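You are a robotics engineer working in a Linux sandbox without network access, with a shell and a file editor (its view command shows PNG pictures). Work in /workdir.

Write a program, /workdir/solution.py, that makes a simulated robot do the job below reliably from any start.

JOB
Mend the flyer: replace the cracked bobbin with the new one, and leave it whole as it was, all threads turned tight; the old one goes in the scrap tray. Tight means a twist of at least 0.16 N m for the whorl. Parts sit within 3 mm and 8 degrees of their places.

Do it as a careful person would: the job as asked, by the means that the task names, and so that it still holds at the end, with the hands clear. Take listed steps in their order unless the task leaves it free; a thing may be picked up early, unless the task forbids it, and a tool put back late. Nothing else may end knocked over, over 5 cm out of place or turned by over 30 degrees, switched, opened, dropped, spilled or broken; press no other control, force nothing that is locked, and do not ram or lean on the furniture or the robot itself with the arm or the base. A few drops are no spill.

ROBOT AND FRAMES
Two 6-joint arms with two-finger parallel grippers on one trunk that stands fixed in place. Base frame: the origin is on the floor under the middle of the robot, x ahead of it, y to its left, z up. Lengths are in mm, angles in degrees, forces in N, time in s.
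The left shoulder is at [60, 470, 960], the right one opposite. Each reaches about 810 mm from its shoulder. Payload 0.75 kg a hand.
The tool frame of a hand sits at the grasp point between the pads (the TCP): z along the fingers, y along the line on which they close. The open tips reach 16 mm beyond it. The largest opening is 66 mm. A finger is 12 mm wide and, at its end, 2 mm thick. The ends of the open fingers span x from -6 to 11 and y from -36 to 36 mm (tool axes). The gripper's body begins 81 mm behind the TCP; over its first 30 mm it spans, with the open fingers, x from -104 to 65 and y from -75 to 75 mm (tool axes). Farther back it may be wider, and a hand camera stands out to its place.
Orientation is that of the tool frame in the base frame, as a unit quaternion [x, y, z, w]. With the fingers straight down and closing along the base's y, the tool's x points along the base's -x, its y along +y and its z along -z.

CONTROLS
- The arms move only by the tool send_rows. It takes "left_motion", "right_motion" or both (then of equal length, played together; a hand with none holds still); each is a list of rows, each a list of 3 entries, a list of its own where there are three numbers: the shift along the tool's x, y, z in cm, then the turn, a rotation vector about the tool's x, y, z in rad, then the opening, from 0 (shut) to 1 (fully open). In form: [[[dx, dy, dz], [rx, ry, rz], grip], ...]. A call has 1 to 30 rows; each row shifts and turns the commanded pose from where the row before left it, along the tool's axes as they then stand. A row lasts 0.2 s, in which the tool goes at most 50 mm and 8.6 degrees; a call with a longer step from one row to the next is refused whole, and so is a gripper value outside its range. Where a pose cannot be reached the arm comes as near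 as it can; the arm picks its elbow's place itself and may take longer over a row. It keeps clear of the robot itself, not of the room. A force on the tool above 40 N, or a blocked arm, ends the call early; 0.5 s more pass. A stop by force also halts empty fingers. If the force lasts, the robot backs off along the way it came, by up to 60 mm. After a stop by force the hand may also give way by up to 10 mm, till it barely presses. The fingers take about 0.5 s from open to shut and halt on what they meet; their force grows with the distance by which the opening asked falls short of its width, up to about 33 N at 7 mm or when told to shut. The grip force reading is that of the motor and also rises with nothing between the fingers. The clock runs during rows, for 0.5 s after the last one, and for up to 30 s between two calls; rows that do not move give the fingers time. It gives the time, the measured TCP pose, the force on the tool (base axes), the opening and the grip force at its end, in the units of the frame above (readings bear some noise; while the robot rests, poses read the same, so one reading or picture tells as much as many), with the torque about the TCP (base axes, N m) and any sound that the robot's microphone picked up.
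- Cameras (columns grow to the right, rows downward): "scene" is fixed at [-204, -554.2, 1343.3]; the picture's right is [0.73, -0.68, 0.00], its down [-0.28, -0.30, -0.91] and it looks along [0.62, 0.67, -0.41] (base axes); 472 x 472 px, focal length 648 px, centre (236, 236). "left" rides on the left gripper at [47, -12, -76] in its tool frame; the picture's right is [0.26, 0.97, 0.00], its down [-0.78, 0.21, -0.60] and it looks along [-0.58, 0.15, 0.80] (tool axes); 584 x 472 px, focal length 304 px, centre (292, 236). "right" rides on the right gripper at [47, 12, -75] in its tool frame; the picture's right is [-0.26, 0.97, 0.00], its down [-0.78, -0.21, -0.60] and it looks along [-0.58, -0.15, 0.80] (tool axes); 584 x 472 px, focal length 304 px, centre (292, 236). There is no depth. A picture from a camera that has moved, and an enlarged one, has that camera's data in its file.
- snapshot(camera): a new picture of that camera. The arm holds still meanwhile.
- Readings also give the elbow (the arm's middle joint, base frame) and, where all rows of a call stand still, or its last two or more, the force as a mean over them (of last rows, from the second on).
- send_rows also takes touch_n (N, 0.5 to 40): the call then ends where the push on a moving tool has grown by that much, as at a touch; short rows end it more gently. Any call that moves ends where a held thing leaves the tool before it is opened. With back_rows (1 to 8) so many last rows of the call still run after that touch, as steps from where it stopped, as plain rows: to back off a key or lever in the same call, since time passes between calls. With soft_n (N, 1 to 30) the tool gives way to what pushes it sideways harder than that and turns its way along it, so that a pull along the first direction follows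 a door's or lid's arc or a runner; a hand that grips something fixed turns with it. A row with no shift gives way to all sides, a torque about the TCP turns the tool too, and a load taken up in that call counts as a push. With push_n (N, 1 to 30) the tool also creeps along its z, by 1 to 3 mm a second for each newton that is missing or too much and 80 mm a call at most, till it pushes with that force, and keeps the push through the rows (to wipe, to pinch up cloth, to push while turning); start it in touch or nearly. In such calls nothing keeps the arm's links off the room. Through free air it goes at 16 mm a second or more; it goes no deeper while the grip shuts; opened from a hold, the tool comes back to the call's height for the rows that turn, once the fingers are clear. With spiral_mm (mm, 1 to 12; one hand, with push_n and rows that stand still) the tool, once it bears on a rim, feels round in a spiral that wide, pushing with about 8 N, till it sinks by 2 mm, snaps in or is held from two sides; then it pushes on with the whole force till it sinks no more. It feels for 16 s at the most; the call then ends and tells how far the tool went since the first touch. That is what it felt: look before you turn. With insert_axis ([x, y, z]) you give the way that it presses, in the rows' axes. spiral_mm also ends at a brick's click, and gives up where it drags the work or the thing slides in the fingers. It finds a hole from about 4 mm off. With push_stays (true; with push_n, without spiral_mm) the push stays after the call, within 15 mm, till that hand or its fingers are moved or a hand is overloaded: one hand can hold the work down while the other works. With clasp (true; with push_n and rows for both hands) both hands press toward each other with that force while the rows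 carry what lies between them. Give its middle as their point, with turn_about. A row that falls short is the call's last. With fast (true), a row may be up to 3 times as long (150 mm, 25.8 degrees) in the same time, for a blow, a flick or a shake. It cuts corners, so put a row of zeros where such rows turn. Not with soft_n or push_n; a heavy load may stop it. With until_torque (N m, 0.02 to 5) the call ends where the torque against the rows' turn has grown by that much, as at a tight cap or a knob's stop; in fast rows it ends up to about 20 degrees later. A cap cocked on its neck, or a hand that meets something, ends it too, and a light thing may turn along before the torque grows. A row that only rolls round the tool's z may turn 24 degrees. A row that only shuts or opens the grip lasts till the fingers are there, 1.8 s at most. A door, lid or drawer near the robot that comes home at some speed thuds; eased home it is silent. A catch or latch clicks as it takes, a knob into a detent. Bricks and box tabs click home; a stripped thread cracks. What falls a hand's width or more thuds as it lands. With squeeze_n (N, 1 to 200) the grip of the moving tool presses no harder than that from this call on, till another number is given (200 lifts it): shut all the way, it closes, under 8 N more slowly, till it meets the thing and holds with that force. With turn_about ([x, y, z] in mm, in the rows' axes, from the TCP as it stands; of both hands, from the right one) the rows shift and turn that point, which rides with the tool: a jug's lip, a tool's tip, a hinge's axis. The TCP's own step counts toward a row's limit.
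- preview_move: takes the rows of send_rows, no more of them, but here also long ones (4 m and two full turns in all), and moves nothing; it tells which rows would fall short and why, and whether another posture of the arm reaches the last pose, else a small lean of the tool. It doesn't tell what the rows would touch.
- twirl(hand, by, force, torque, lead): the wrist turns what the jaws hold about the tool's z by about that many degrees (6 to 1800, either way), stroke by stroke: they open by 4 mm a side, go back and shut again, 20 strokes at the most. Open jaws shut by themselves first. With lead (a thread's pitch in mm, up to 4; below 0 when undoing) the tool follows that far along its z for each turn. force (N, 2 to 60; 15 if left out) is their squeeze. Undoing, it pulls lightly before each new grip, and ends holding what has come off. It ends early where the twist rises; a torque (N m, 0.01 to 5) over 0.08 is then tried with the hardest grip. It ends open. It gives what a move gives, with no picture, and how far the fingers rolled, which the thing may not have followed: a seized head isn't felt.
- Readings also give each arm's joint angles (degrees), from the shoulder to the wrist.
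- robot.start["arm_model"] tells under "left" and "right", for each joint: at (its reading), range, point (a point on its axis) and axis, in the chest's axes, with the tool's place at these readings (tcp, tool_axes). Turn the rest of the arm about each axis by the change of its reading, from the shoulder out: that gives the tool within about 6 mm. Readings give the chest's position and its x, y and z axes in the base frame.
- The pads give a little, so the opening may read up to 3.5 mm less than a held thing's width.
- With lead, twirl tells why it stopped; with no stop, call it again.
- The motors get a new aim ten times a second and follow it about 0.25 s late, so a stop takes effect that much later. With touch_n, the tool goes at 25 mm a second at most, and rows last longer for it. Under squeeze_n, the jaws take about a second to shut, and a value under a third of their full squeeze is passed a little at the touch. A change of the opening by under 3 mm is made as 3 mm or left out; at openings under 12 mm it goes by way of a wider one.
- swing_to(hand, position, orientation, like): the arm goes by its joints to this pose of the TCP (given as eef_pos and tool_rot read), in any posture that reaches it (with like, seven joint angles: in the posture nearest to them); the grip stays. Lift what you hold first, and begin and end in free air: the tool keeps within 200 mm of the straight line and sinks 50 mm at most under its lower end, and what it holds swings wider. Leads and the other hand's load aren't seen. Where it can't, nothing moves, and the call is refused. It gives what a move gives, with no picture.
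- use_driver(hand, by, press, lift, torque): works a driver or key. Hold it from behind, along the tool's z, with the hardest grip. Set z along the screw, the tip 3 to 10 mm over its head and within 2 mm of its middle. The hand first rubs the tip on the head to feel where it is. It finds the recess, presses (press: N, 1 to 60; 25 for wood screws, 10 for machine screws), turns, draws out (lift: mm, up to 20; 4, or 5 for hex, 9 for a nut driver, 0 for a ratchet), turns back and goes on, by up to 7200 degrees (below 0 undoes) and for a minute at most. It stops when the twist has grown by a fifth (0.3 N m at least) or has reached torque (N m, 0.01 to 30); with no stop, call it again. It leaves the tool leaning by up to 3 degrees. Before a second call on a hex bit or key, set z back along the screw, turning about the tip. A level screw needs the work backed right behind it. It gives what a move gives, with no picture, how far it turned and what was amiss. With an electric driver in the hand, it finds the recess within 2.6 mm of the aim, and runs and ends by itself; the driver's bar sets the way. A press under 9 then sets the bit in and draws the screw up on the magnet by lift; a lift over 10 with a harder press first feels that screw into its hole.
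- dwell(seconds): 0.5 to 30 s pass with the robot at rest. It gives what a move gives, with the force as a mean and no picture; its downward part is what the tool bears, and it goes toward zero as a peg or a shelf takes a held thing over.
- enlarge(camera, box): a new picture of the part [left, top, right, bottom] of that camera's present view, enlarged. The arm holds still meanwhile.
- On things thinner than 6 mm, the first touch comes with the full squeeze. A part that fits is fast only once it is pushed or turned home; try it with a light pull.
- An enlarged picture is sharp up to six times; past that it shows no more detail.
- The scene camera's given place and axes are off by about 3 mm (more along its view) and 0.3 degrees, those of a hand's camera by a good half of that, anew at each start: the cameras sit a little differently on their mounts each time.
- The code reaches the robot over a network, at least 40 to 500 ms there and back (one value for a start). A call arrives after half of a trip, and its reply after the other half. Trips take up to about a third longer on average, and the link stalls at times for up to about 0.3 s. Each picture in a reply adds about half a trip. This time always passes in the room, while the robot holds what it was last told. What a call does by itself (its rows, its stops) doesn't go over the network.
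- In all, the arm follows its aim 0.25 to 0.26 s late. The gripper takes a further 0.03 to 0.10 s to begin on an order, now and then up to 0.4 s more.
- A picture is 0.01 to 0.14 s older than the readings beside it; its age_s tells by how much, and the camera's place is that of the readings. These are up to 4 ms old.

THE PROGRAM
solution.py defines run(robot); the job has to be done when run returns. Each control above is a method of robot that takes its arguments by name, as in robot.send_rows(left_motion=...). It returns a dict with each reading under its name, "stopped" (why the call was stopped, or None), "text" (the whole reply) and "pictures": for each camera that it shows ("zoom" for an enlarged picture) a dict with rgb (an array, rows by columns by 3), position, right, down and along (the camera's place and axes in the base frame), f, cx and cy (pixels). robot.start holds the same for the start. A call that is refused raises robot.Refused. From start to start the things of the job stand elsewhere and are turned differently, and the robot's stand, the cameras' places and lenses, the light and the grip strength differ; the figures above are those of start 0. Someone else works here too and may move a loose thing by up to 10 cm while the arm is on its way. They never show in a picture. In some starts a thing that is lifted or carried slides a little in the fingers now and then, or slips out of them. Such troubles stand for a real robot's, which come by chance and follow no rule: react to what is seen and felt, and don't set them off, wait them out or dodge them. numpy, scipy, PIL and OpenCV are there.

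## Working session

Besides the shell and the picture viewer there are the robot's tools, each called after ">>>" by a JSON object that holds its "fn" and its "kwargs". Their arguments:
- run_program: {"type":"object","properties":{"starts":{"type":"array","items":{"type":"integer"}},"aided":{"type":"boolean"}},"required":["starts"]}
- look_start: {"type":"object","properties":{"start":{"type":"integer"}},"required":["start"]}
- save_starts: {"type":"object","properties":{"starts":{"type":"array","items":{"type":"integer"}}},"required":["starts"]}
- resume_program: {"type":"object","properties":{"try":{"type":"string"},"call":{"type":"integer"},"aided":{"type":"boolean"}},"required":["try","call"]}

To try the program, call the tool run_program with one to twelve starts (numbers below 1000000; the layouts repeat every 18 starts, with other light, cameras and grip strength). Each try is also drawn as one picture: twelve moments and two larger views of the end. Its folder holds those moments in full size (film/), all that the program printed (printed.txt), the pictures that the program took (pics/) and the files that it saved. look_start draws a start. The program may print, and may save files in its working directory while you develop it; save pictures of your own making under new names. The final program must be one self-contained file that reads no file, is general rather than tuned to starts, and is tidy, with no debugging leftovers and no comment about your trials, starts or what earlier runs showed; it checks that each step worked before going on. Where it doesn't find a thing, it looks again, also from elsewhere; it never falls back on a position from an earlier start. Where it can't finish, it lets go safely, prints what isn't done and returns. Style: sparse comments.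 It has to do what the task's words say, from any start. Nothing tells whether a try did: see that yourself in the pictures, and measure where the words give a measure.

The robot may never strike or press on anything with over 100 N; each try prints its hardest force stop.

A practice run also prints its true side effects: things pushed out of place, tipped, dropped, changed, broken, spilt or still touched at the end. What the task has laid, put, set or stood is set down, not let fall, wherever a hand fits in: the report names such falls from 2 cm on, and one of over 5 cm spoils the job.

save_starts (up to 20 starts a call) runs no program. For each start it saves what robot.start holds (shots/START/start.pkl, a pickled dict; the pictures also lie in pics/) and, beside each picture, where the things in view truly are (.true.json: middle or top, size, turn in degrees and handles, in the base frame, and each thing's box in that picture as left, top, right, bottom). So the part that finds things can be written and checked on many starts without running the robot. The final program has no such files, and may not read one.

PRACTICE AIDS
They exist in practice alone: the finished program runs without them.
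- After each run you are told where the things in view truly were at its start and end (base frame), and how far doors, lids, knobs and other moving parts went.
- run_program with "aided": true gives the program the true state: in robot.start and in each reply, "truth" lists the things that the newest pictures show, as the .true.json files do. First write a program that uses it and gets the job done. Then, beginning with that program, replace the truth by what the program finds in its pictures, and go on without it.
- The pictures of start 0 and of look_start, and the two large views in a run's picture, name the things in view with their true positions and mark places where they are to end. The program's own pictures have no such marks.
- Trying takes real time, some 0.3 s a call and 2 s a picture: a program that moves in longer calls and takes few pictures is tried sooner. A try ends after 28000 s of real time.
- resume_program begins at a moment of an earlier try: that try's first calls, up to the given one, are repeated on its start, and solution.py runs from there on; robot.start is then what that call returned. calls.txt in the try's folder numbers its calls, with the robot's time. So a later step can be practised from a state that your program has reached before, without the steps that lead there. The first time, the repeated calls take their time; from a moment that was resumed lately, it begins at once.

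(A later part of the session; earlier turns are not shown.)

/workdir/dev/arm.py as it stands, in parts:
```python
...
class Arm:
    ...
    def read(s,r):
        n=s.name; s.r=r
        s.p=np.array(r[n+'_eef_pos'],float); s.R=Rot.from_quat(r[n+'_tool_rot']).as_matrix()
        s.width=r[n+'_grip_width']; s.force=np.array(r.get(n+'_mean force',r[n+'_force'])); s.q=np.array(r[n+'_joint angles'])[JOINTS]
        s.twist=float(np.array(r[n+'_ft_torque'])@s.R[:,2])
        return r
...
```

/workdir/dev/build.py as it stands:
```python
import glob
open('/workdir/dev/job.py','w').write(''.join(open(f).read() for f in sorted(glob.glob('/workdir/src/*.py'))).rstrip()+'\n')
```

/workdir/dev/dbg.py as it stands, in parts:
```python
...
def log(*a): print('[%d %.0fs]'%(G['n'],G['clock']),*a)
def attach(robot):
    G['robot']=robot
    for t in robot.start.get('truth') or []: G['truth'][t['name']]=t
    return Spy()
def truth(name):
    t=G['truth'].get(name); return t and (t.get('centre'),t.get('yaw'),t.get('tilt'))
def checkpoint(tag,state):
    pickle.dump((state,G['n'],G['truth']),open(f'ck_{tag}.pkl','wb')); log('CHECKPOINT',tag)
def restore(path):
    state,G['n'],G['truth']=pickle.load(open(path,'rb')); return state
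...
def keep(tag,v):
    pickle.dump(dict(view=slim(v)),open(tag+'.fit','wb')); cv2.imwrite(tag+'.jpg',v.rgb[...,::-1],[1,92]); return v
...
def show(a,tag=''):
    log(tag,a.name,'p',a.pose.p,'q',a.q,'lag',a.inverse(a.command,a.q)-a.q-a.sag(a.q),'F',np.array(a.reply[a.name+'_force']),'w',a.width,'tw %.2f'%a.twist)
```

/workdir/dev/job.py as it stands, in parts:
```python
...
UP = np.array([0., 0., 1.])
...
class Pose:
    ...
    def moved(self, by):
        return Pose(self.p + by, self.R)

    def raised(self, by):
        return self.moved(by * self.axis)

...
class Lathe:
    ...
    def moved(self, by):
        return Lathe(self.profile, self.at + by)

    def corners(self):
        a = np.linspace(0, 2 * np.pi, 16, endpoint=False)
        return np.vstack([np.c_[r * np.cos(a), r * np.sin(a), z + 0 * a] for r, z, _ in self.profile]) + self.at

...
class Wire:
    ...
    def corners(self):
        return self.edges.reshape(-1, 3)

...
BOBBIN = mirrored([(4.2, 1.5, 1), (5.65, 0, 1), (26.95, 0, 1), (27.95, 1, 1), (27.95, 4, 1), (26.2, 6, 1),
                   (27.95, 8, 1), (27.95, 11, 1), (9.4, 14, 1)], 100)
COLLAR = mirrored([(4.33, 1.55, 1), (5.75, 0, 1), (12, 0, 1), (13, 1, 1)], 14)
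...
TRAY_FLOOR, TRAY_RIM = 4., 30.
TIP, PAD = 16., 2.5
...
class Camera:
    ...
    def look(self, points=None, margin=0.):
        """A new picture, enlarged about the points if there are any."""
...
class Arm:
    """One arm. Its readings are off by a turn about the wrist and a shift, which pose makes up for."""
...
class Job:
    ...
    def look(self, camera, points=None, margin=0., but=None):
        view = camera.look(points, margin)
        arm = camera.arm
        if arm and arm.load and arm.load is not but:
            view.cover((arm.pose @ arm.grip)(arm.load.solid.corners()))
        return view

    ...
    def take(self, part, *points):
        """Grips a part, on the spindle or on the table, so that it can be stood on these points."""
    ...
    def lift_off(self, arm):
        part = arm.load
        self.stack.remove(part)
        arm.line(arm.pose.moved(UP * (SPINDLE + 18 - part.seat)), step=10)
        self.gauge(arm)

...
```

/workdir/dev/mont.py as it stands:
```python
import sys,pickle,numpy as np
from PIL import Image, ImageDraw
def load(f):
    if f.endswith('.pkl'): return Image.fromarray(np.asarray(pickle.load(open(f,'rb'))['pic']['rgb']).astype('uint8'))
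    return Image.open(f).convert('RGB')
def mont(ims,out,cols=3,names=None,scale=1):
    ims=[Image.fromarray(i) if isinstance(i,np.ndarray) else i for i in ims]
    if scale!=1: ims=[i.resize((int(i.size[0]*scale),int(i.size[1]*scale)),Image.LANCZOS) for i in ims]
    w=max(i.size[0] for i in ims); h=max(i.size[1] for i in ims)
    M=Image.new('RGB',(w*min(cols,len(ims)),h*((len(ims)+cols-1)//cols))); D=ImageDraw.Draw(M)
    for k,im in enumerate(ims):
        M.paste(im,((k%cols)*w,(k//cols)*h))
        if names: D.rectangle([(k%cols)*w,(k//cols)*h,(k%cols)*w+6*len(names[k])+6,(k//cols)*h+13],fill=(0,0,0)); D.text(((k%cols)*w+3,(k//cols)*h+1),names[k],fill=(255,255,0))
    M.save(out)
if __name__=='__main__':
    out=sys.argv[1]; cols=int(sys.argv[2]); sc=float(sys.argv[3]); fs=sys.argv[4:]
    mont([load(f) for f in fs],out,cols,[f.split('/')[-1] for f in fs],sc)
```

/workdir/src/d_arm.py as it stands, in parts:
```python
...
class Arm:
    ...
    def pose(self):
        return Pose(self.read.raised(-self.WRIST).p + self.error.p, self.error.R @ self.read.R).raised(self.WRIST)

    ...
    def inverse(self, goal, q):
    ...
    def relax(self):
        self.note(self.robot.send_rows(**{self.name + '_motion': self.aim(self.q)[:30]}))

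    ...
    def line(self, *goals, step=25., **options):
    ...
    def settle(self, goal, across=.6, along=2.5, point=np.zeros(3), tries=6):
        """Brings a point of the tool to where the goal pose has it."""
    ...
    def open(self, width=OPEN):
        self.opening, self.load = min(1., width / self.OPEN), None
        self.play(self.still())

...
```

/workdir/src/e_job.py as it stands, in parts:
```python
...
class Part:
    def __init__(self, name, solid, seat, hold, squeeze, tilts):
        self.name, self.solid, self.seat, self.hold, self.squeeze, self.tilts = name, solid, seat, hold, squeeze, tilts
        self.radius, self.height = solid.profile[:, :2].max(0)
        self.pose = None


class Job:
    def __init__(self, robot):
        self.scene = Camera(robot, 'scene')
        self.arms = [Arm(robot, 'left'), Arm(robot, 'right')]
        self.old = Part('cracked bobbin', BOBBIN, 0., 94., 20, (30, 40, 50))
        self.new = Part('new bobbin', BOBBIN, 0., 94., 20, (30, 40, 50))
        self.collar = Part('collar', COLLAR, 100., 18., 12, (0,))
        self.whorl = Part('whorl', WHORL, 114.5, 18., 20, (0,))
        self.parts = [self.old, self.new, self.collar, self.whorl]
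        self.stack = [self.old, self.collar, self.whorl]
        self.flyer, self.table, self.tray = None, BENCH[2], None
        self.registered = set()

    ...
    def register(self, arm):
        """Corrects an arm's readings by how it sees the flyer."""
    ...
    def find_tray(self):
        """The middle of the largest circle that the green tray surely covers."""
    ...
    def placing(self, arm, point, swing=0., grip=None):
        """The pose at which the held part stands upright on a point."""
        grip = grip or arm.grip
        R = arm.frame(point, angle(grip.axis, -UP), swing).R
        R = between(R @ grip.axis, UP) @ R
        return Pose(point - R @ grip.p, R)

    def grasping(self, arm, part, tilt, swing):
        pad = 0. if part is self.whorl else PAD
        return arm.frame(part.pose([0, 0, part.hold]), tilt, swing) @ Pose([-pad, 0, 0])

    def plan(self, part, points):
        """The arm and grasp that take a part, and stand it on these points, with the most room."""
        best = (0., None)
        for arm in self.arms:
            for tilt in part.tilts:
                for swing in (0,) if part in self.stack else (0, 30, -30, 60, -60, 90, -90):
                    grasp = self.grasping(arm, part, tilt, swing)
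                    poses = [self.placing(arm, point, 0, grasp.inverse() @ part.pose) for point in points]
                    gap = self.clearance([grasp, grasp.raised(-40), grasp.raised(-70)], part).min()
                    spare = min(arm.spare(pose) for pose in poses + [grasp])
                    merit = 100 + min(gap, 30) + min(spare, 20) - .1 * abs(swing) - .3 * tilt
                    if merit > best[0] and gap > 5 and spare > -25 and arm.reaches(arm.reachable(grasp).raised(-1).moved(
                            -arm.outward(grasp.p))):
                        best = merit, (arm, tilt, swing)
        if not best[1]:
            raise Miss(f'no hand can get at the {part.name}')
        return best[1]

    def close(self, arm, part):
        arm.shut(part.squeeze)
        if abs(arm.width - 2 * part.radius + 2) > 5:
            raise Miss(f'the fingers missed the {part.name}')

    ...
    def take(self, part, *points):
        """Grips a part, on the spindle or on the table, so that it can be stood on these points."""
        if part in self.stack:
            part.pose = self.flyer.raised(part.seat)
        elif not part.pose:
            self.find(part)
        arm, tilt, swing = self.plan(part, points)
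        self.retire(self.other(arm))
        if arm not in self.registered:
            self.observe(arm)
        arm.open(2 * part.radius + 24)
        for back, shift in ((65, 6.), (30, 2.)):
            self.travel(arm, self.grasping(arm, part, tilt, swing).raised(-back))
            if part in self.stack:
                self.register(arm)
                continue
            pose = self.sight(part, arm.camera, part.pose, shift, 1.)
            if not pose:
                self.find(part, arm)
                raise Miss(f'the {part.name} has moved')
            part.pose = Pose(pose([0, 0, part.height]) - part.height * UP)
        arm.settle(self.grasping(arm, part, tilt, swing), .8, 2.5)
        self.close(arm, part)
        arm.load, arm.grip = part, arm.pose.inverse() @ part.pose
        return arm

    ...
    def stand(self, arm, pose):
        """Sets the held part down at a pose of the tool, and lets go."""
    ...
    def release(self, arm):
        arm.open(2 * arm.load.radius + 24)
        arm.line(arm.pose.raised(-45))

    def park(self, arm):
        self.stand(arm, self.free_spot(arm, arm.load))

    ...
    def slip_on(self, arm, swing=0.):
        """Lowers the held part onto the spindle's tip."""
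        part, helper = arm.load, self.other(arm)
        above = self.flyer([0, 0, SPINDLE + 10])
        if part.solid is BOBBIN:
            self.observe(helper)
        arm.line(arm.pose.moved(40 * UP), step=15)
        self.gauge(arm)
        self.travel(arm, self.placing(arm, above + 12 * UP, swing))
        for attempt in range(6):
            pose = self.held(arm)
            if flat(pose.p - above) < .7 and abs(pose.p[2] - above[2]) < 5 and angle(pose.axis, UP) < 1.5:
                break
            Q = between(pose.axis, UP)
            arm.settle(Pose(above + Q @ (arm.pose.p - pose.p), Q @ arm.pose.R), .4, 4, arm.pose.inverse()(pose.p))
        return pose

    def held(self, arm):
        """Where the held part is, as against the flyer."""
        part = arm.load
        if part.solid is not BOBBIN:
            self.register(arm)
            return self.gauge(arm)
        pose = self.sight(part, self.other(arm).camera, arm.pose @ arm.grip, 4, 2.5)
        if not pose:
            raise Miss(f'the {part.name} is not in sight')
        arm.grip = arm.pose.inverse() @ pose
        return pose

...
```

>>> {"fn": "run_program", "kwargs": {"starts": [3], "aided": true}}

```text
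start 3: the program crashed; ended at 133 s after 68 calls; force stops 0; side effects: none; picture: runs/017_start3/film.png
truly, at the start (base frame, mm): new bobbin middle [514.0, 253.0, 830.0], turned 18.0 degrees; leather collar middle [430.0, 60.0, 945.0], turned -90.0 degrees; whorl middle [430.0, 60.0, 963.0], turned -90.0 degrees; cracked bobbin middle [430.0, 60.0, 888.0], turned -90.0 degrees; scrap tray inside top [415.0, -105.0, 784.0], turned -90.0 degrees; scrap tray middle [415.0, -105.0, 795.0], turned -90.0 degrees; cake of yarn middle [480.0, -285.0, 807.0], turned -90.0 degrees; woven place mat middle [510.0, 374.0, 781.0], its own corners [[661.0, 318.0, 781.0], [660.0, 320.0, 783.0], [362.0, 322.0, 783.0], [361.0, 321.0, 781.0]], 52% lying open
truly, at the end (base frame, mm): new bobbin middle [514.0, 253.0, 830.0], turned 18.0 degrees; leather collar middle [430.0, 60.0, 945.0], turned -83.0 degrees; whorl middle [333.0, 236.0, 790.0], turned -53.0 degrees; cracked bobbin middle [430.0, 60.0, 888.0], turned -90.0 degrees; scrap tray inside top [415.0, -105.0, 784.0], turned -90.0 degrees; scrap tray middle [415.0, -105.0, 795.0], turned -90.0 degrees; yarn winder crank middle [650.0, -165.0, 882.0], turned to 0.0 degrees (shut 0.0, open 360.0); cake of yarn middle [440.0, -405.0, 807.0], turned -90.0 degrees; cone of yarn middle [710.0, 240.0, 871.0], turned -90.0 degrees; fourth handwork table drawer middle [500.0, 171.0, 655.0], slid to 0.0 (shut 0.0, open 340.0); cake of yarn middle [480.0, -285.0, 807.0], turned -90.0 degrees; woven place mat middle [510.0, 374.0, 781.0], its own corners [[661.0, 318.0, 781.0], [660.0, 320.0, 783.0], [362.0, 322.0, 783.0], [361.0, 321.0, 781.0]], 52% lying open; fifth handwork table drawer middle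 [501.0, -135.0, 655.0], slid to 0.0 (shut 0.0, open 340.0)
truly, parts that move: fourth handwork table drawer slides from 0 (shut) to 340 (open) mm: 0 at the start, 0 to 0 on the way, 0 at the end; yarn winder crank turns from 0 (shut) to 360 (open) degrees: 0 at the start, 0 to 0 on the way, 0 at the end; fifth handwork table drawer slides from 0 (shut) to 340 (open) mm: 0 at the start, 0 to 0 on the way, 0 at the end; third handwork table drawer slides from 0 (shut) to 340 (open) mm: 0 at the start, 0 to 0 on the way, 0 at the end
ore 0.72 p [429.95  70.11 823.6 ] d [ -4.03  10.62 -16.43] rot [ 2.9   0.5  -1.04]
[14 23s] f014_7 solids 11 score 0.61 p [430.68  55.13 840.38] d [-3.3  -4.37  0.35] rot [0.01 0.57 0.46]
[16 26s] f016_8 solids 11 score 0.61 p [434.26  59.33 839.9 ] d [ 0.28 -0.16 -0.13] rot [-0.01 -0.05  0.06]
[44 90s] free left p [435.49  59.15 983.78] q [  47.71   48.85   28.21   -1.34  104.29 -160.19] lag [ 0.02 -0.63  0.5   0.08 -0.08  0.14] F [-0.7  1.1 -1.7] w 44.5 tw 0.02
[44 90s] ([431.0, 60.0, 977.0], 60.0, 1)
[44 90s] CHECKPOINT free
[46 92s] f046_9 solids 1 score 0.81 p [436.37  57.45 995.16] d [0.04 0.29 0.69] rot [-3.36 -3.3   0.62]
[53 105s] f053_10 solids 1 score 0.76 p [333.88 238.8  811.41] d [ 0.6  -0.25 -0.14] rot [  -0.02   -0.09 -113.34]
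[58 112s] f058_11 solids 1 score 0.79 p [334.61 236.55 782.25] d [-0.58 -0.49 -1.55] rot [-0.36  0.25 -0.  ]
[58 112s] parked [334.61 236.55 782.25] ([333.0, 236.0, 790.0], -53.0, 0)
[58 112s] CHECKPOINT whorl
[62 122s] f062_12 solids 10 score 0.70 p [434.66  61.32 840.5 ] d [0.68 1.82 0.47] rot [-0.   -0.06  0.43]
[64 125s] f064_13 solids 10 score 0.70 p [433.48  59.09 839.86] d [-0.5  -0.4  -0.17] rot [-0.07  0.04  0.19]
[67 132s] STOP stopped in row 6 (left hand): the held thing left the tool; the commanded pose is now the measured one
Traceback (most recent call last):
  File "solution.py", line 9, in run
    arm=J.take(J.collar); J.lift_off(arm); J.park(arm); log('parked',J.collar.pose.p,truth('leather collar')); checkpoint('collar',J)
                          ~~~~~~~~~~^^^^^
  File "/workdir/dev/job.py", line 886, in lift_off
    arm.line(arm.pose.moved(UP * (SPINDLE + 18 - part.seat)), step=10)
    ~~~~~~~~^^^^^^^^^^^^^^^^^^^^^^^^^^^^^^^^^^^^^^^^^^^^^^^^^^^^^^^^^^
  File "/workdir/dev/job.py", line 563, in line
    self.follow(path, **options)
    ~~~~~~~~~~~^^^^^^^^^^^^^^^^^
  File "/workdir/dev/job.py", line 553, in follow
    self.play(rows + self.still(2) + ([] if hold else self.aim(last)))
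    ~~~~~~~~~^^^^^^^^^^^^^^^^^^^^^^^^^^^^^^^^^^^^^^^^^^^^^^^^^^^^^^^^^
  File "/workdir/dev/job.py", line 536, in play
    raise Miss(f'the {self.name} arm stopped: {why}')
job.Miss: the left arm stopped: stopped in row 6 (left hand): the held thing left the tool; the commanded pose is now the measured one
```

```bash
cd /workdir; cat runs/017_start3/printed.txt | cut -c1-200 | head -20; tail -12 runs/017_start3/calls.txt | cut -c1-250; cd dev; python3 mont.py ../pics/m.png 3 .8 ../runs/017_start3/f00[4-9]*.jpg ../runs/017_start3/f06*.jpg ../runs/017_start3/f012*.jpg; ls ../runs/017_start3/film
```

```text
[1 0s] f001_1 solids 1 score 0.89 p [-1.68 -1.25 -0.7 ] d [-1.68 -1.25 -0.7 ] rot [ 0. -0.  0.]
[3 2s] f003_2 solids 1 score 0.93 p [-0.28 -2.36 -3.28] d [-0.28 -2.36 -3.28] rot [ 0. -0.  0.]
[6 5s] f006_3 solids 5 score 0.78 p [433.94  59.49 840.04] d [-6.14  4.44  2.04] rot [ 0. -0. -0.]
[6 5s] f006_4 solids 11 score 0.76 p [433.98  59.49 840.03] d [ 0.05  0.   -0.01] rot [ 0.   -0.    0.17]
[8 5s] f008_5 solids 1 score 0.77 p [517.81 251.99 782.36] d [-0.84 -0.18  0.33] rot [ 0. -0.  0.]
[9 5s] flyer [433.98  59.49 840.03] new [517.81 251.99 782.36] tray [ 424.22 -109.45  782.03]
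[9 5s] CHECKPOINT survey
[11 14s] f011_6 solids 11 score 0.72 p [429.95  70.11 823.6 ] d [ -4.03  10.62 -16.43] rot [ 2.9   0.5  -1.04]
[14 23s] f014_7 solids 11 score 0.61 p [430.68  55.13 840.38] d [-3.3  -4.37  0.35] rot [0.01 0.57 0.46]
[16 26s] f016_8 solids 11 score 0.61 p [434.26  59.33 839.9 ] d [ 0.28 -0.16 -0.13] rot [-0.01 -0.05  0.06]
[44 90s] free left p [435.49  59.15 983.78] q [  47.71   48.85   28.21   -1.34  104.29 -160.19] lag [ 0.02 -0.63  0.5   0.08 -0.08  0.14] F [-0.7  1.1 -1.7] w 44.5 tw 0.02
[44 90s] ([431.0, 60.0, 977.0], 60.0, 1)
[44 90s] CHECKPOINT free
[46 92s] f046_9 solids 1 score 0.81 p [436.37  57.45 995.16] d [0.04 0.29 0.69] rot [-3.36 -3.3   0.62]
[53 105s] f053_10 solids 1 score 0.76 p [333.88 238.8  811.41] d [ 0.6  -0.25 -0.14] rot [  -0.02   -0.09 -113.34]
[58 112s] f058_11 solids 1 score 0.79 p [334.61 236.55 782.25] d [-0.58 -0.49 -1.55] rot [-0.36  0.25 -0.  ]
[58 112s] parked [334.61 236.55 782.25] ([333.0, 236.0, 790.0], -53.0, 0)
[58 112s] CHECKPOINT whorl
[62 122s] f062_12 solids 10 score 0.70 p [434.66  61.32 840.5 ] d [0.68 1.82 0.47] rot [-0.   -0.06  0.43]
[64 125s] f064_13 solids 10 score 0.70 p [433.48  59.09 839.86] d [-0.5  -0.4  -0.17] rot [-0.07  0.04  0.19]
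57 112.3 s send_rows
58 112.5 s enlarge
59 116.3 s send_rows
60 117.5 s send_rows
61 121.8 s send_rows
62 122.1 s enlarge
63 124.7 s send_rows
64 124.9 s enlarge
65 127.3 s send_rows
66 129.6 s send_rows
67 131.7 s send_rows
68 132.6 s send_rows
00_0s.png
01_8s.png
02_22s.png
03_34s.png
04_48s.png
05_62s.png
06_68s.png
07_81s.png
08_93s.png
09_110s.png
10_125s.png
11_133s.pngTraceback (most recent call last):
  File "/workdir/dev/mont.py", line 17, in <module>
    mont([load(f) for f in fs],out,cols,[f.split('/')[-1] for f in fs],sc)
          ~~~~^^^
  File "/workdir/dev/mont.py", line 5, in load
    return Image.open(f).convert('RGB')
           ~~~~~~~~~~^^^
    fp = builtins.open(filename, "rb")
FileNotFoundError: [Errno 2] No such file or directory: '../runs/017_start3/f012*.jpg'
```

View /workdir/pics/m.png

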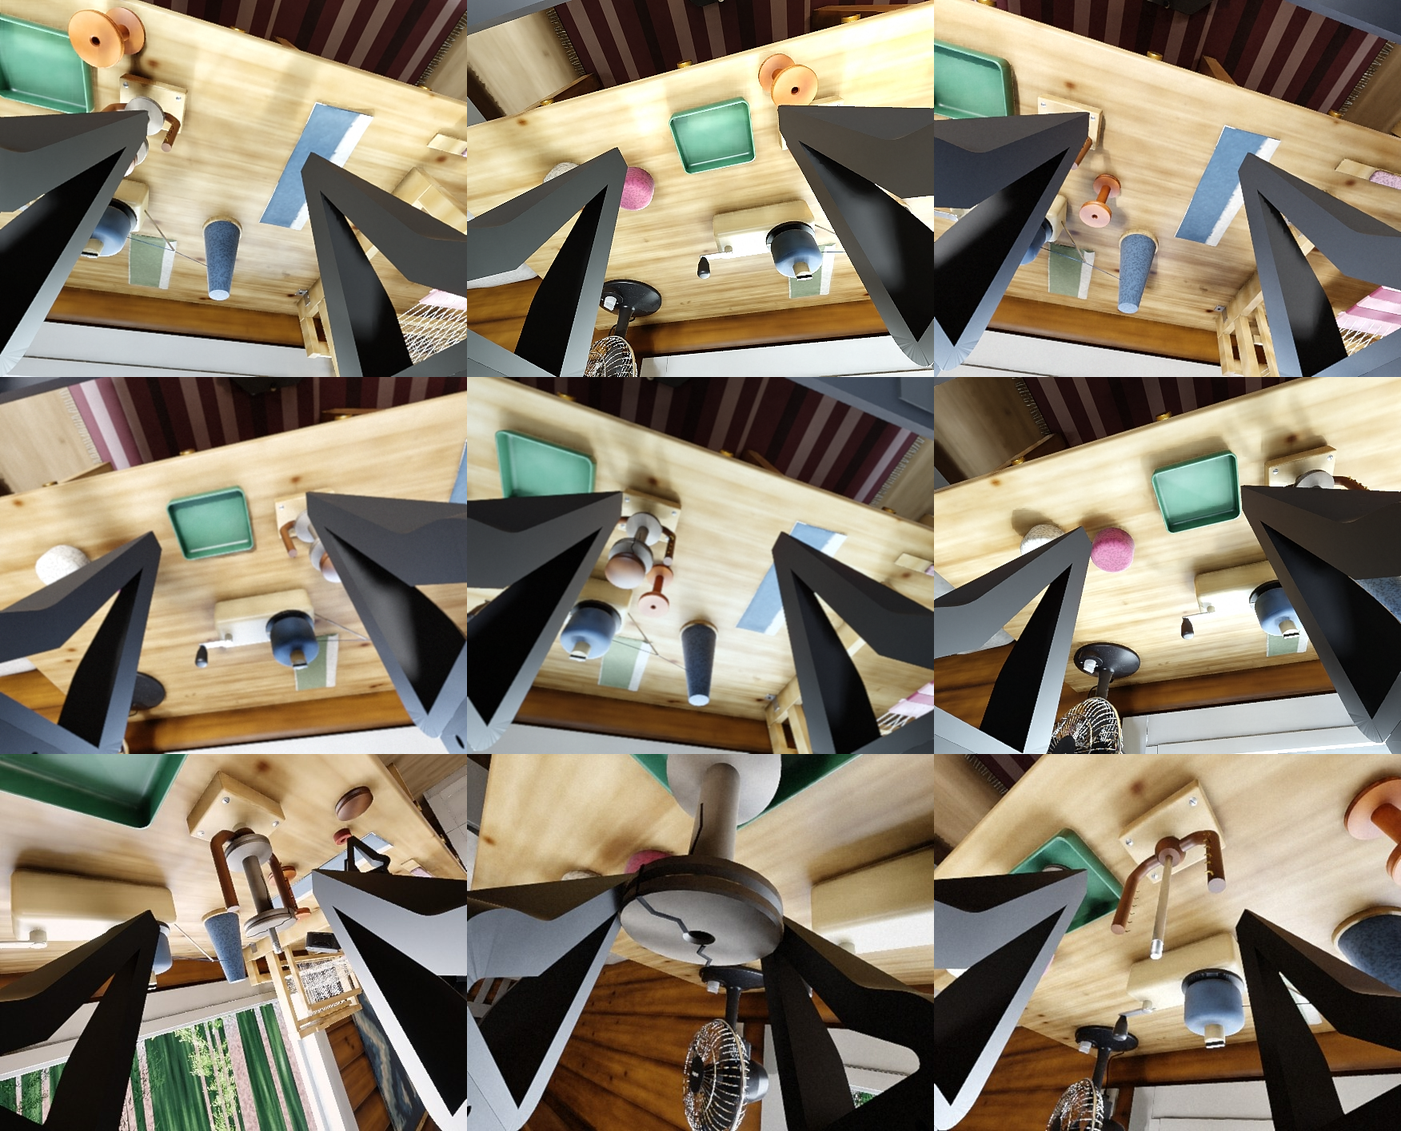

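```bash
cd /workdir; cat >> dev/dbg.py <<'E'
def verbose():
    _play=Arm.play
    def play(s,rows,**o):
        try: return _play(s,rows,**o)
        finally: show(s,'%d rows %s'%(len(rows),o or ''))
    Arm.play=play
E
cat > solution.py <<'E'
import sys; sys.path.insert(0,'/workdir/dev')
from dbg import *
def run(robot):
    robot=attach(robot); verbose()
    J=restore('/workdir/runs/017_start3/ck_whorl.pkl')
    arm=J.take(J.collar); log(arm.grip.p); keep('g',arm.camera.look(J.collar.pose(COLLAR.corners()),20)); J.lift_off(arm)
E
```

```text
(no output)
```

>>> {"fn": "resume_program", "kwargs": {"try": "017_start3", "call": 58, "aided": true}}

```text
start 3: the program crashed; ended at 135 s after 12 calls; force stops 0; side effects: none; picture: runs/018_start3/film.png
truly, at the start (base frame, mm): new bobbin middle [514.0, 253.0, 830.0], turned 18.0 degrees; leather collar middle [430.0, 60.0, 945.0], turned -90.0 degrees; whorl middle [430.0, 60.0, 963.0], turned -90.0 degrees; cracked bobbin middle [430.0, 60.0, 888.0], turned -90.0 degrees; scrap tray inside top [415.0, -105.0, 784.0], turned -90.0 degrees; scrap tray middle [415.0, -105.0, 795.0], turned -90.0 degrees; cake of yarn middle [480.0, -285.0, 807.0], turned -90.0 degrees; woven place mat middle [510.0, 374.0, 781.0], its own corners [[661.0, 318.0, 781.0], [660.0, 320.0, 783.0], [362.0, 322.0, 783.0], [361.0, 321.0, 781.0]], 52% lying open
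truly, at the end (base frame, mm): new bobbin middle [514.0, 253.0, 830.0], turned 18.0 degrees; leather collar middle [430.0, 60.0, 945.0], turned -72.0 degrees; whorl middle [333.0, 236.0, 790.0], turned -53.0 degrees; cracked bobbin middle [430.0, 60.0, 888.0], turned -90.0 degrees; scrap tray inside top [415.0, -105.0, 784.0], turned -90.0 degrees; scrap tray middle [415.0, -105.0, 795.0], turned -90.0 degrees; yarn winder crank middle [650.0, -165.0, 882.0], turned to 0.0 degrees (shut 0.0, open 360.0); cake of yarn middle [440.0, -405.0, 807.0], turned -90.0 degrees; cone of yarn middle [710.0, 240.0, 871.0], turned -90.0 degrees; fourth handwork table drawer middle [500.0, 171.0, 655.0], slid to 0.0 (shut 0.0, open 340.0); cake of yarn middle [480.0, -285.0, 807.0], turned -90.0 degrees; woven place mat middle [510.0, 374.0, 781.0], its own corners [[661.0, 318.0, 781.0], [660.0, 320.0, 783.0], [362.0, 322.0, 783.0], [361.0, 321.0, 781.0]], 52% lying open; fifth handwork table drawer middle [501.0, -135.0, 655.0], slid to 0.0 (shut 0.0, open 340.0)
truly, parts that move: fourth handwork table drawer slides from 0 (shut) to 340 (open) mm: 0 at the start, 0 to 0 on the way, 0 at the end; yarn winder crank turns from 0 (shut) to 360 (open) degrees: 0 at the start, 0 to 0 on the way, 0 at the end; fifth handwork table drawer slides from 0 (shut) to 340 (open) mm: 0 at the start, 0 to 0 on the way, 0 at the end; third handwork table drawer slides from 0 (shut) to 340 (open) mm: 0 at the start, 0 to 0 on the way, 0 at the end
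rows  left p [436.3   57.74 991.83] q [ 47.55  48.66  26.93  -1.2  104.97   0.95] lag [ 0.08 -0.42  1.55 -0.06 -0.94  0.21] F [-3.5  4.6 -2.5] w 48.8 tw 0.03
[64 124s] f064_2 solids 10 score 0.71 p [433.79  59.19 839.97] d [-0.2  -0.31 -0.06] rot [-0.06  0.04  0.13]
[65 127s] 5 rows  left p [436.4   58.12 959.61] q [ 47.53  49.32  31.93  -1.21 101.56   0.92] lag [ 0.09 -0.21  0.7  -0.   -0.5   0.17] F [-2.4  2.1 -0.7] w 48.8 tw 0.09
[66 129s] 4 rows  left p [435.09  57.82 959.46] q [ 47.65  49.43  31.74  -1.21 101.9    0.55] lag [-0.03  0.05  0.19  0.   -0.3   0.37] F [ 1.8 -2.4  0.2] w 48.8 tw 0.00
[67 131s] 1 rows {'squeeze_n': 12} left p [435.7   57.42 961.19] q [ 47.67  49.56  31.16  -1.3  102.14   0.56] lag [-0.05 -0.08  0.78  0.1  -0.54  0.36] F [-3.8  3.5  0.2] w 25.0 tw -0.00
[67 131s] [ 2.66  0.12 21.16]
[69 134s] STOP stopped in row 6 (left hand): the held thing left the tool; the commanded pose is now the measured one
[70 135s] 8 rows  left p [ 436.86   56.29 1005.28] q [ 47.66  46.55  28.39  -1.23 103.27   0.23] lag [-0.01 -0.1   0.27  0.05 -0.06  0.  ] F [ 3.9 -4.4  0. ] w 0.0 tw 0.00
Traceback (most recent call last):
  File "solution.py", line 6, in run
    arm=J.take(J.collar); log(arm.grip.p); keep('g',arm.camera.look(J.collar.pose(COLLAR.corners()),20)); J.lift_off(arm)
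                                                                                                          ~~~~~~~~~~^^^^^
  File "/workdir/dev/job.py", line 886, in lift_off
    arm.line(arm.pose.moved(UP * (SPINDLE + 18 - part.seat)), step=10)
    ~~~~~~~~^^^^^^^^^^^^^^^^^^^^^^^^^^^^^^^^^^^^^^^^^^^^^^^^^^^^^^^^^^
  File "/workdir/dev/job.py", line 563, in line
    self.follow(path, **options)
    ~~~~~~~~~~~^^^^^^^^^^^^^^^^^
  File "/workdir/dev/job.py", line 553, in follow
    self.play(rows + self.still(2) + ([] if hold else self.aim(last)))
    ~~~~~~~~~^^^^^^^^^^^^^^^^^^^^^^^^^^^^^^^^^^^^^^^^^^^^^^^^^^^^^^^^^
  File "/workdir/dev/dbg.py", line 57, in play
    try: return _play(s,rows,**o)
                ~~~~~^^^^^^^^^^^^
  File "/workdir/dev/job.py", line 536, in play
    raise Miss(f'the {self.name} arm stopped: {why}')
job.Miss: the left arm stopped: stopped in row 6 (left hand): the held thing left the tool; the commanded pose is now the measured one
```

```bash
cd /workdir; cat > solution.py <<'E'
import sys; sys.path.insert(0,'/workdir/dev')
from dbg import *
def run(robot):
    robot=attach(robot); verbose()
    J=restore('/workdir/runs/017_start3/ck_whorl.pkl')
    arm=J.take(J.collar); log(arm.grip.p); keep('g',arm.camera.look(J.collar.pose(COLLAR.corners()),20))
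    g=arm.pose
    for z in(8,16,24,32,40):
        arm.line(g.moved(z*UP),step=8); keep('g%02d'%z,arm.camera.look(J.collar.pose.raised(z)(COLLAR.corners()),20)); log(truth('leather collar'))
E
```

```text
(no output)
```

>>> {"fn": "resume_program", "kwargs": {"try": "017_start3", "call": 58, "aided": true}}

```text
start 3: the program ran to its end; ended at 142 s after 20 calls; force stops 0; side effects: flyer collar is still touched; picture: runs/019_start3/film.png
truly, at the start (base frame, mm): new bobbin middle [514.0, 253.0, 830.0], turned 18.0 degrees; leather collar middle [430.0, 60.0, 945.0], turned -90.0 degrees; whorl middle [430.0, 60.0, 963.0], turned -90.0 degrees; cracked bobbin middle [430.0, 60.0, 888.0], turned -90.0 degrees; scrap tray inside top [415.0, -105.0, 784.0], turned -90.0 degrees; scrap tray middle [415.0, -105.0, 795.0], turned -90.0 degrees; cake of yarn middle [480.0, -285.0, 807.0], turned -90.0 degrees; woven place mat middle [510.0, 374.0, 781.0], its own corners [[661.0, 318.0, 781.0], [660.0, 320.0, 783.0], [362.0, 322.0, 783.0], [361.0, 321.0, 781.0]], 52% lying open
truly, at the end (base frame, mm): new bobbin middle [514.0, 253.0, 830.0], turned 18.0 degrees; leather collar middle [431.0, 60.0, 979.0], turned -89.0 degrees; whorl middle [333.0, 236.0, 790.0], turned -53.0 degrees; cracked bobbin middle [430.0, 60.0, 888.0], turned -90.0 degrees; scrap tray inside top [415.0, -105.0, 784.0], turned -90.0 degrees; scrap tray middle [415.0, -105.0, 795.0], turned -90.0 degrees; yarn winder crank middle [650.0, -165.0, 882.0], turned to 0.0 degrees (shut 0.0, open 360.0); cake of yarn middle [440.0, -405.0, 807.0], turned -90.0 degrees; fourth handwork table drawer middle [500.0, 171.0, 655.0], slid to 0.0 (shut 0.0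, open 340.0); cone of yarn middle [710.0, 240.0, 871.0], turned -90.0 degrees; woven place mat middle [510.0, 374.0, 781.0], its own corners [[661.0, 318.0, 781.0], [660.0, 320.0, 783.0], [362.0, 322.0, 783.0], [361.0, 321.0, 781.0]], 52% lying open; cake of yarn middle [480.0, -285.0, 807.0], turned -90.0 degrees; fifth handwork table drawer middle [501.0, -135.0, 655.0], slid to 0.0 (shut 0.0, open 340.0)
truly, parts that move: fourth handwork table drawer slides from 0 (shut) to 340 (open) mm: 0 at the start, 0 to 0 on the way, 0 at the end; third handwork table drawer slides from 0 (shut) to 340 (open) mm: 0 at the start, 0 to 0 on the way, 0 at the end; fifth handwork table drawer slides from 0 (shut) to 340 (open) mm: 0 at the start, 0 to 0 on the way, 0 at the end; yarn winder crank turns from 0 (shut) to 360 (open) degrees: 0 at the start, 0 to 0 on the way, 0 at the end
 299.7 -399.9 1130.5] q [ 16.46 -19.23  96.3   -0.23 103.01  -0.04] lag [-0.21  0.04  0.03  0.23 -0.1   0.09] F [-0.7  0.1 -0.1] w 65.9 tw -0.00
[60 117s] 1 rows  left p [334.17 235.59 844.15] q [ 40.51  15.22 115.03  -1.34  52.08 -40.97] lag [-0.05  0.03  0.03 -0.34  0.15  0.29] F [-1.3  0.8 -0.3] w 51.9 tw -0.00
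[61 122s] 18 rows  left p [ 436.74   56.84 1026.78] q [ 47.75  45.09  27.14  -1.19 103.45   1.07] lag [ 0.   -0.34  1.35  0.05 -0.47  0.28] F [ 1.6 -2.8  2.3] w 48.8 tw -0.03
[62 122s] f062_1 solids 10 score 0.69 p [434.4   61.17 840.5 ] d [0.42 1.68 0.47] rot [-0.02 -0.04  0.45]
[63 124s] 5 rows  left p [435.98  57.27 989.57] q [ 47.59  48.57  27.54  -1.15 104.55   1.04] lag [ 0.03 -0.33  0.94 -0.1  -0.51  0.12] F [ 4.7 -4.5  2.1] w 48.8 tw 0.02
[64 124s] f064_2 solids 10 score 0.71 p [433.66  59.33 839.79] d [-0.32 -0.16 -0.24] rot [-0.05  0.01  0.15]
[65 127s] 5 rows  left p [436.52  57.03 959.76] q [ 47.56  49.54  31.53  -1.1  101.7    0.72] lag [ 0.07 -0.62  1.52 -0.13 -0.87  0.34] F [-1.3  0.8 -2.4] w 48.8 tw 0.02
[66 129s] 4 rows  left p [435.8   57.81 959.06] q [ 47.55  50.08  30.64  -1.07 102.67   0.28] lag [ 0.04 -0.36  0.89 -0.03 -0.68  0.44] F [-1.8  2.5 -1.3] w 48.8 tw 0.02
[67 131s] 1 rows {'squeeze_n': 12} left p [435.81  57.41 956.39] q [ 47.56  49.73  31.82  -1.01 101.69   0.35] lag [ 0.03 -0.01 -0.29 -0.09  0.3   0.38] F [ 5.2 -6.3  2. ] w 25.0 tw 0.00
[67 131s] [ 2.64  0.15 16.38]
[69 133s] 4 rows  left p [435.92  57.13 970.66] q [ 47.6   50.44  27.69  -1.09 104.65  -0.02] lag [-0.04  0.04  1.14  0.07 -0.72  0.41] F [ 1.1 -2.6  1.3] w 25.0 tw -0.01
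[70 133s] ([430.0, 60.0, 959.0], -89.0, 1)
[71 135s] 4 rows  left p [436.23  56.72 969.49] q [ 47.53  50.4   28.    -0.87 104.29  -0.01] lag [ 0.03 -0.55  0.5  -0.13 -0.14  0.41] F [-0.9  1.6 -1.4] w 25.0 tw 0.03
[72 135s] ([430.0, 60.0, 958.0], -89.0, 1)
[73 137s] 5 rows  left p [436.06  57.05 976.63] q [ 47.51  49.44  28.45  -0.84 104.02   0.01] lag [ 0.05 -0.4   0.03 -0.15  0.08  0.41] F [ 3.  -3.8  1.1] w 25.0 tw 0.01
[74 137s] ([431.0, 60.0, 965.0], -89.0, 1)
[75 139s] 5 rows  left p [437.08  56.88 983.85] q [ 47.49  49.15  27.59  -0.96 104.34   0.06] lag [ 0.07 -0.92  0.88 -0.02 -0.32  0.36] F [ 1.8 -0.3 -0.7] w 25.0 tw -0.03
[76 139s] ([431.0, 60.0, 972.0], -89.0, 2)
[77 142s] 5 rows  left p [437.11  57.11 990.8 ] q [ 47.48  48.17  28.13  -0.96 103.92   0.08] lag [ 0.08 -0.76  0.37  0.01 -0.03  0.36] F [ 6.8 -7.2  2.4] w 25.0 tw 0.00
[78 142s] ([431.0, 60.0, 979.0], -89.0, 3)
```

```bash
cd /workdir; cat runs/019_start3/printed.txt | cut -c1-220; cd dev; python3 mont.py ../pics/m.png 3 .7 ../runs/019_start3/g*.jpg
```

```text
[59 116s] 13 rows  right p [ 299.7 -399.9 1130.5] q [ 16.46 -19.23  96.3   -0.23 103.01  -0.04] lag [-0.21  0.04  0.03  0.23 -0.1   0.09] F [-0.7  0.1 -0.1] w 65.9 tw -0.00
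[60 117s] 1 rows  left p [334.17 235.59 844.15] q [ 40.51  15.22 115.03  -1.34  52.08 -40.97] lag [-0.05  0.03  0.03 -0.34  0.15  0.29] F [-1.3  0.8 -0.3] w 51.9 tw -0.00
[61 122s] 18 rows  left p [ 436.74   56.84 1026.78] q [ 47.75  45.09  27.14  -1.19 103.45   1.07] lag [ 0.   -0.34  1.35  0.05 -0.47  0.28] F [ 1.6 -2.8  2.3] w 48.8 tw -0.03
[62 122s] f062_1 solids 10 score 0.69 p [434.4   61.17 840.5 ] d [0.42 1.68 0.47] rot [-0.02 -0.04  0.45]
[63 124s] 5 rows  left p [435.98  57.27 989.57] q [ 47.59  48.57  27.54  -1.15 104.55   1.04] lag [ 0.03 -0.33  0.94 -0.1  -0.51  0.12] F [ 4.7 -4.5  2.1] w 48.8 tw 0.02
[64 124s] f064_2 solids 10 score 0.71 p [433.66  59.33 839.79] d [-0.32 -0.16 -0.24] rot [-0.05  0.01  0.15]
[65 127s] 5 rows  left p [436.52  57.03 959.76] q [ 47.56  49.54  31.53  -1.1  101.7    0.72] lag [ 0.07 -0.62  1.52 -0.13 -0.87  0.34] F [-1.3  0.8 -2.4] w 48.8 tw 0.02
[66 129s] 4 rows  left p [435.8   57.81 959.06] q [ 47.55  50.08  30.64  -1.07 102.67   0.28] lag [ 0.04 -0.36  0.89 -0.03 -0.68  0.44] F [-1.8  2.5 -1.3] w 48.8 tw 0.02
[67 131s] 1 rows {'squeeze_n': 12} left p [435.81  57.41 956.39] q [ 47.56  49.73  31.82  -1.01 101.69   0.35] lag [ 0.03 -0.01 -0.29 -0.09  0.3   0.38] F [ 5.2 -6.3  2. ] w 25.0 tw 0.00
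[67 131s] [ 2.64  0.15 16.38]
[69 133s] 4 rows  left p [435.92  57.13 970.66] q [ 47.6   50.44  27.69  -1.09 104.65  -0.02] lag [-0.04  0.04  1.14  0.07 -0.72  0.41] F [ 1.1 -2.6  1.3] w 25.0 tw -0.01
[70 133s] ([430.0, 60.0, 959.0], -89.0, 1)
[71 135s] 4 rows  left p [436.23  56.72 969.49] q [ 47.53  50.4   28.    -0.87 104.29  -0.01] lag [ 0.03 -0.55  0.5  -0.13 -0.14  0.41] F [-0.9  1.6 -1.4] w 25.0 tw 0.03
[72 135s] ([430.0, 60.0, 958.0], -89.0, 1)
[73 137s] 5 rows  left p [436.06  57.05 976.63] q [ 47.51  49.44  28.45  -0.84 104.02   0.01] lag [ 0.05 -0.4   0.03 -0.15  0.08  0.41] F [ 3.  -3.8  1.1] w 25.0 tw 0.01
[74 137s] ([431.0, 60.0, 965.0], -89.0, 1)
[75 139s] 5 rows  left p [437.08  56.88 983.85] q [ 47.49  49.15  27.59  -0.96 104.34   0.06] lag [ 0.07 -0.92  0.88 -0.02 -0.32  0.36] F [ 1.8 -0.3 -0.7] w 25.0 tw -0.03
[76 139s] ([431.0, 60.0, 972.0], -89.0, 2)
[77 142s] 5 rows  left p [437.11  57.11 990.8 ] q [ 47.48  48.17  28.13  -0.96 103.92   0.08] lag [ 0.08 -0.76  0.37  0.01 -0.03  0.36] F [ 6.8 -7.2  2.4] w 25.0 tw 0.00
[78 142s] ([431.0, 60.0, 979.0], -89.0, 3)
```

View /workdir/pics/m.png

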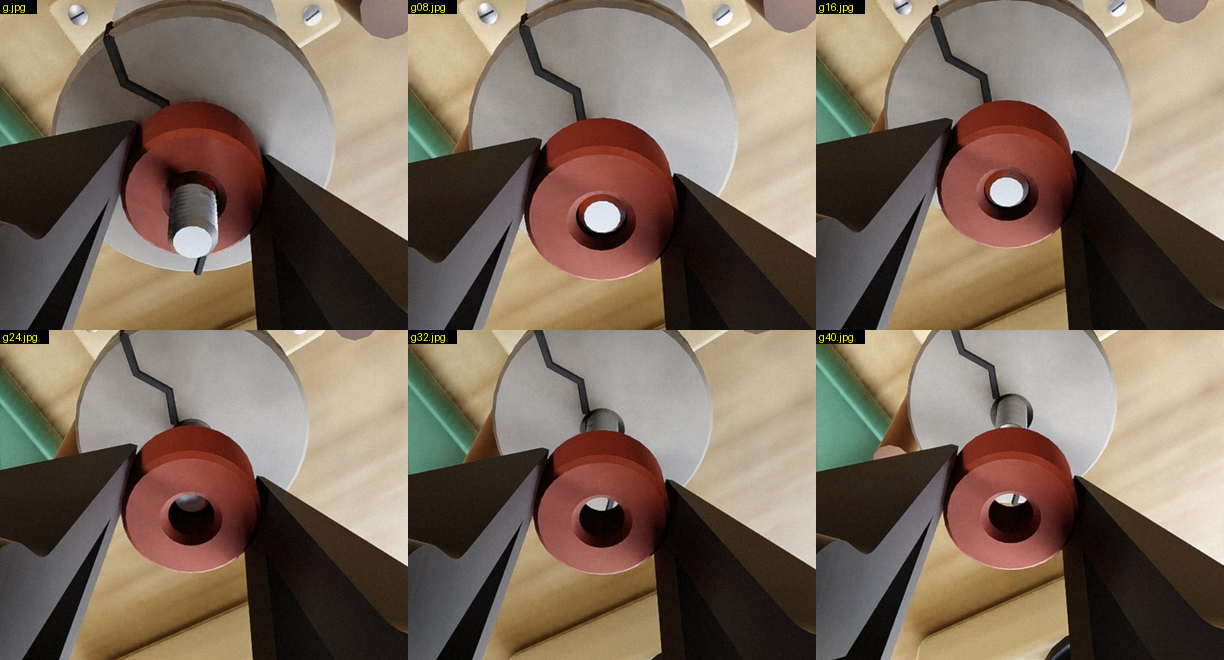

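```bash
cd /workdir; python3 - <<'E'
p='src/e_job.py'; s=open(p).read()
s=s.replace("100., 18., 12, (0,))","100., TIP + 3, 15, (0,))").replace("114.5, 18., 20, (0,))","114.5, TIP + 3, 20, (0,))")
s=s.replace("arm.open(2 * part.radius + 24)","arm.open(2 * part.radius + 15)").replace("arm.open(2 * arm.load.radius + 24)","arm.open(2 * arm.load.radius + 15)")
s=s.replace('''        arm.settle(self.grasping(arm, part, tilt, swing), .8, 2.5)
        self.close(arm, part)
''','''        grasp = self.grasping(arm, part, tilt, swing)
        arm.settle(grasp, .8, 3)
        if part.solid is not BOBBIN:
            arm.line(grasp.moved(-7 * UP), step=5, hold=True)
        self.close(arm, part)
''')
s=s.replace("part.solid is not BOBBIN","not part.tall").replace("part.solid is BOBBIN","part.tall")
s=s.replace("        self.pose = None\n","        self.tall, self.pose = self.height > 2 * self.radius, None\n")
open(p,'w').write(s)
E
python3 dev/build.py; cat > solution.py <<'E'
import sys; sys.path.insert(0,'/workdir/dev')
from dbg import *
def run(robot):
    robot=attach(robot); verbose()
    J=restore('/workdir/runs/017_start3/ck_whorl.pkl')
    for p in J.parts: p.tall=p.height>60
    J.collar.hold=J.whorl.hold=19; J.collar.squeeze=15
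    arm=J.take(J.collar); log(arm.grip.p); J.lift_off(arm); J.park(arm); log('parked',J.collar.pose.p,truth('leather collar')); checkpoint('collar',J)
    arm=J.take(J.old,J.flyer([0,0,145]),J.tray); J.lift_off(arm); J.find_tray(); J.stand(arm,J.placing(arm,J.tray+TRAY_FLOOR*UP)); log('tray',J.old.pose.p,truth('cracked bobbin')); checkpoint('old',J)
    arm=J.take(J.new,J.flyer([0,0,145])); checkpoint('taken',J)
    pose=J.slip_on(arm); log('aligned',J.flyer.inverse()(pose.p),pose.axis,truth('new bobbin')); checkpoint('aligned',J)
    for z in(112,80,40,-4):
        arm.line(arm.pose.moved(J.flyer([0,0,z])-pose.p),step=8); show(arm,'down')
        pose=J.held(arm); log(z,J.flyer.inverse()(pose.p),pose.axis,truth('new bobbin'))
    arm.relax(); J.release(arm); J.stack.append(J.new); J.register(arm); log(truth('new bobbin')); checkpoint('new',J)
    arm=J.take(J.collar,J.flyer([0,0,137]))
    pose=J.slip_on(arm); log('aligned',J.flyer.inverse()(pose.p),pose.axis,truth('leather collar')); checkpoint('aligned2',J)
    for z in(116,96):
        arm.line(arm.pose.moved(J.flyer([0,0,z])-pose.p),step=6); show(arm,'down')
        pose=J.held(arm); log(z,J.flyer.inverse()(pose.p),pose.axis,truth('leather collar'))
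    arm.relax(); J.release(arm); J.stack.append(J.collar); J.register(arm); log(truth('leather collar')); checkpoint('collar2',J)
    arm=J.take(J.whorl,J.flyer([0,0,137]))
    pose=J.slip_on(arm,160); log('aligned',J.flyer.inverse()(pose.p),pose.axis,truth('whorl')); checkpoint('aligned3',J)
E
```

```text
(no output)
```

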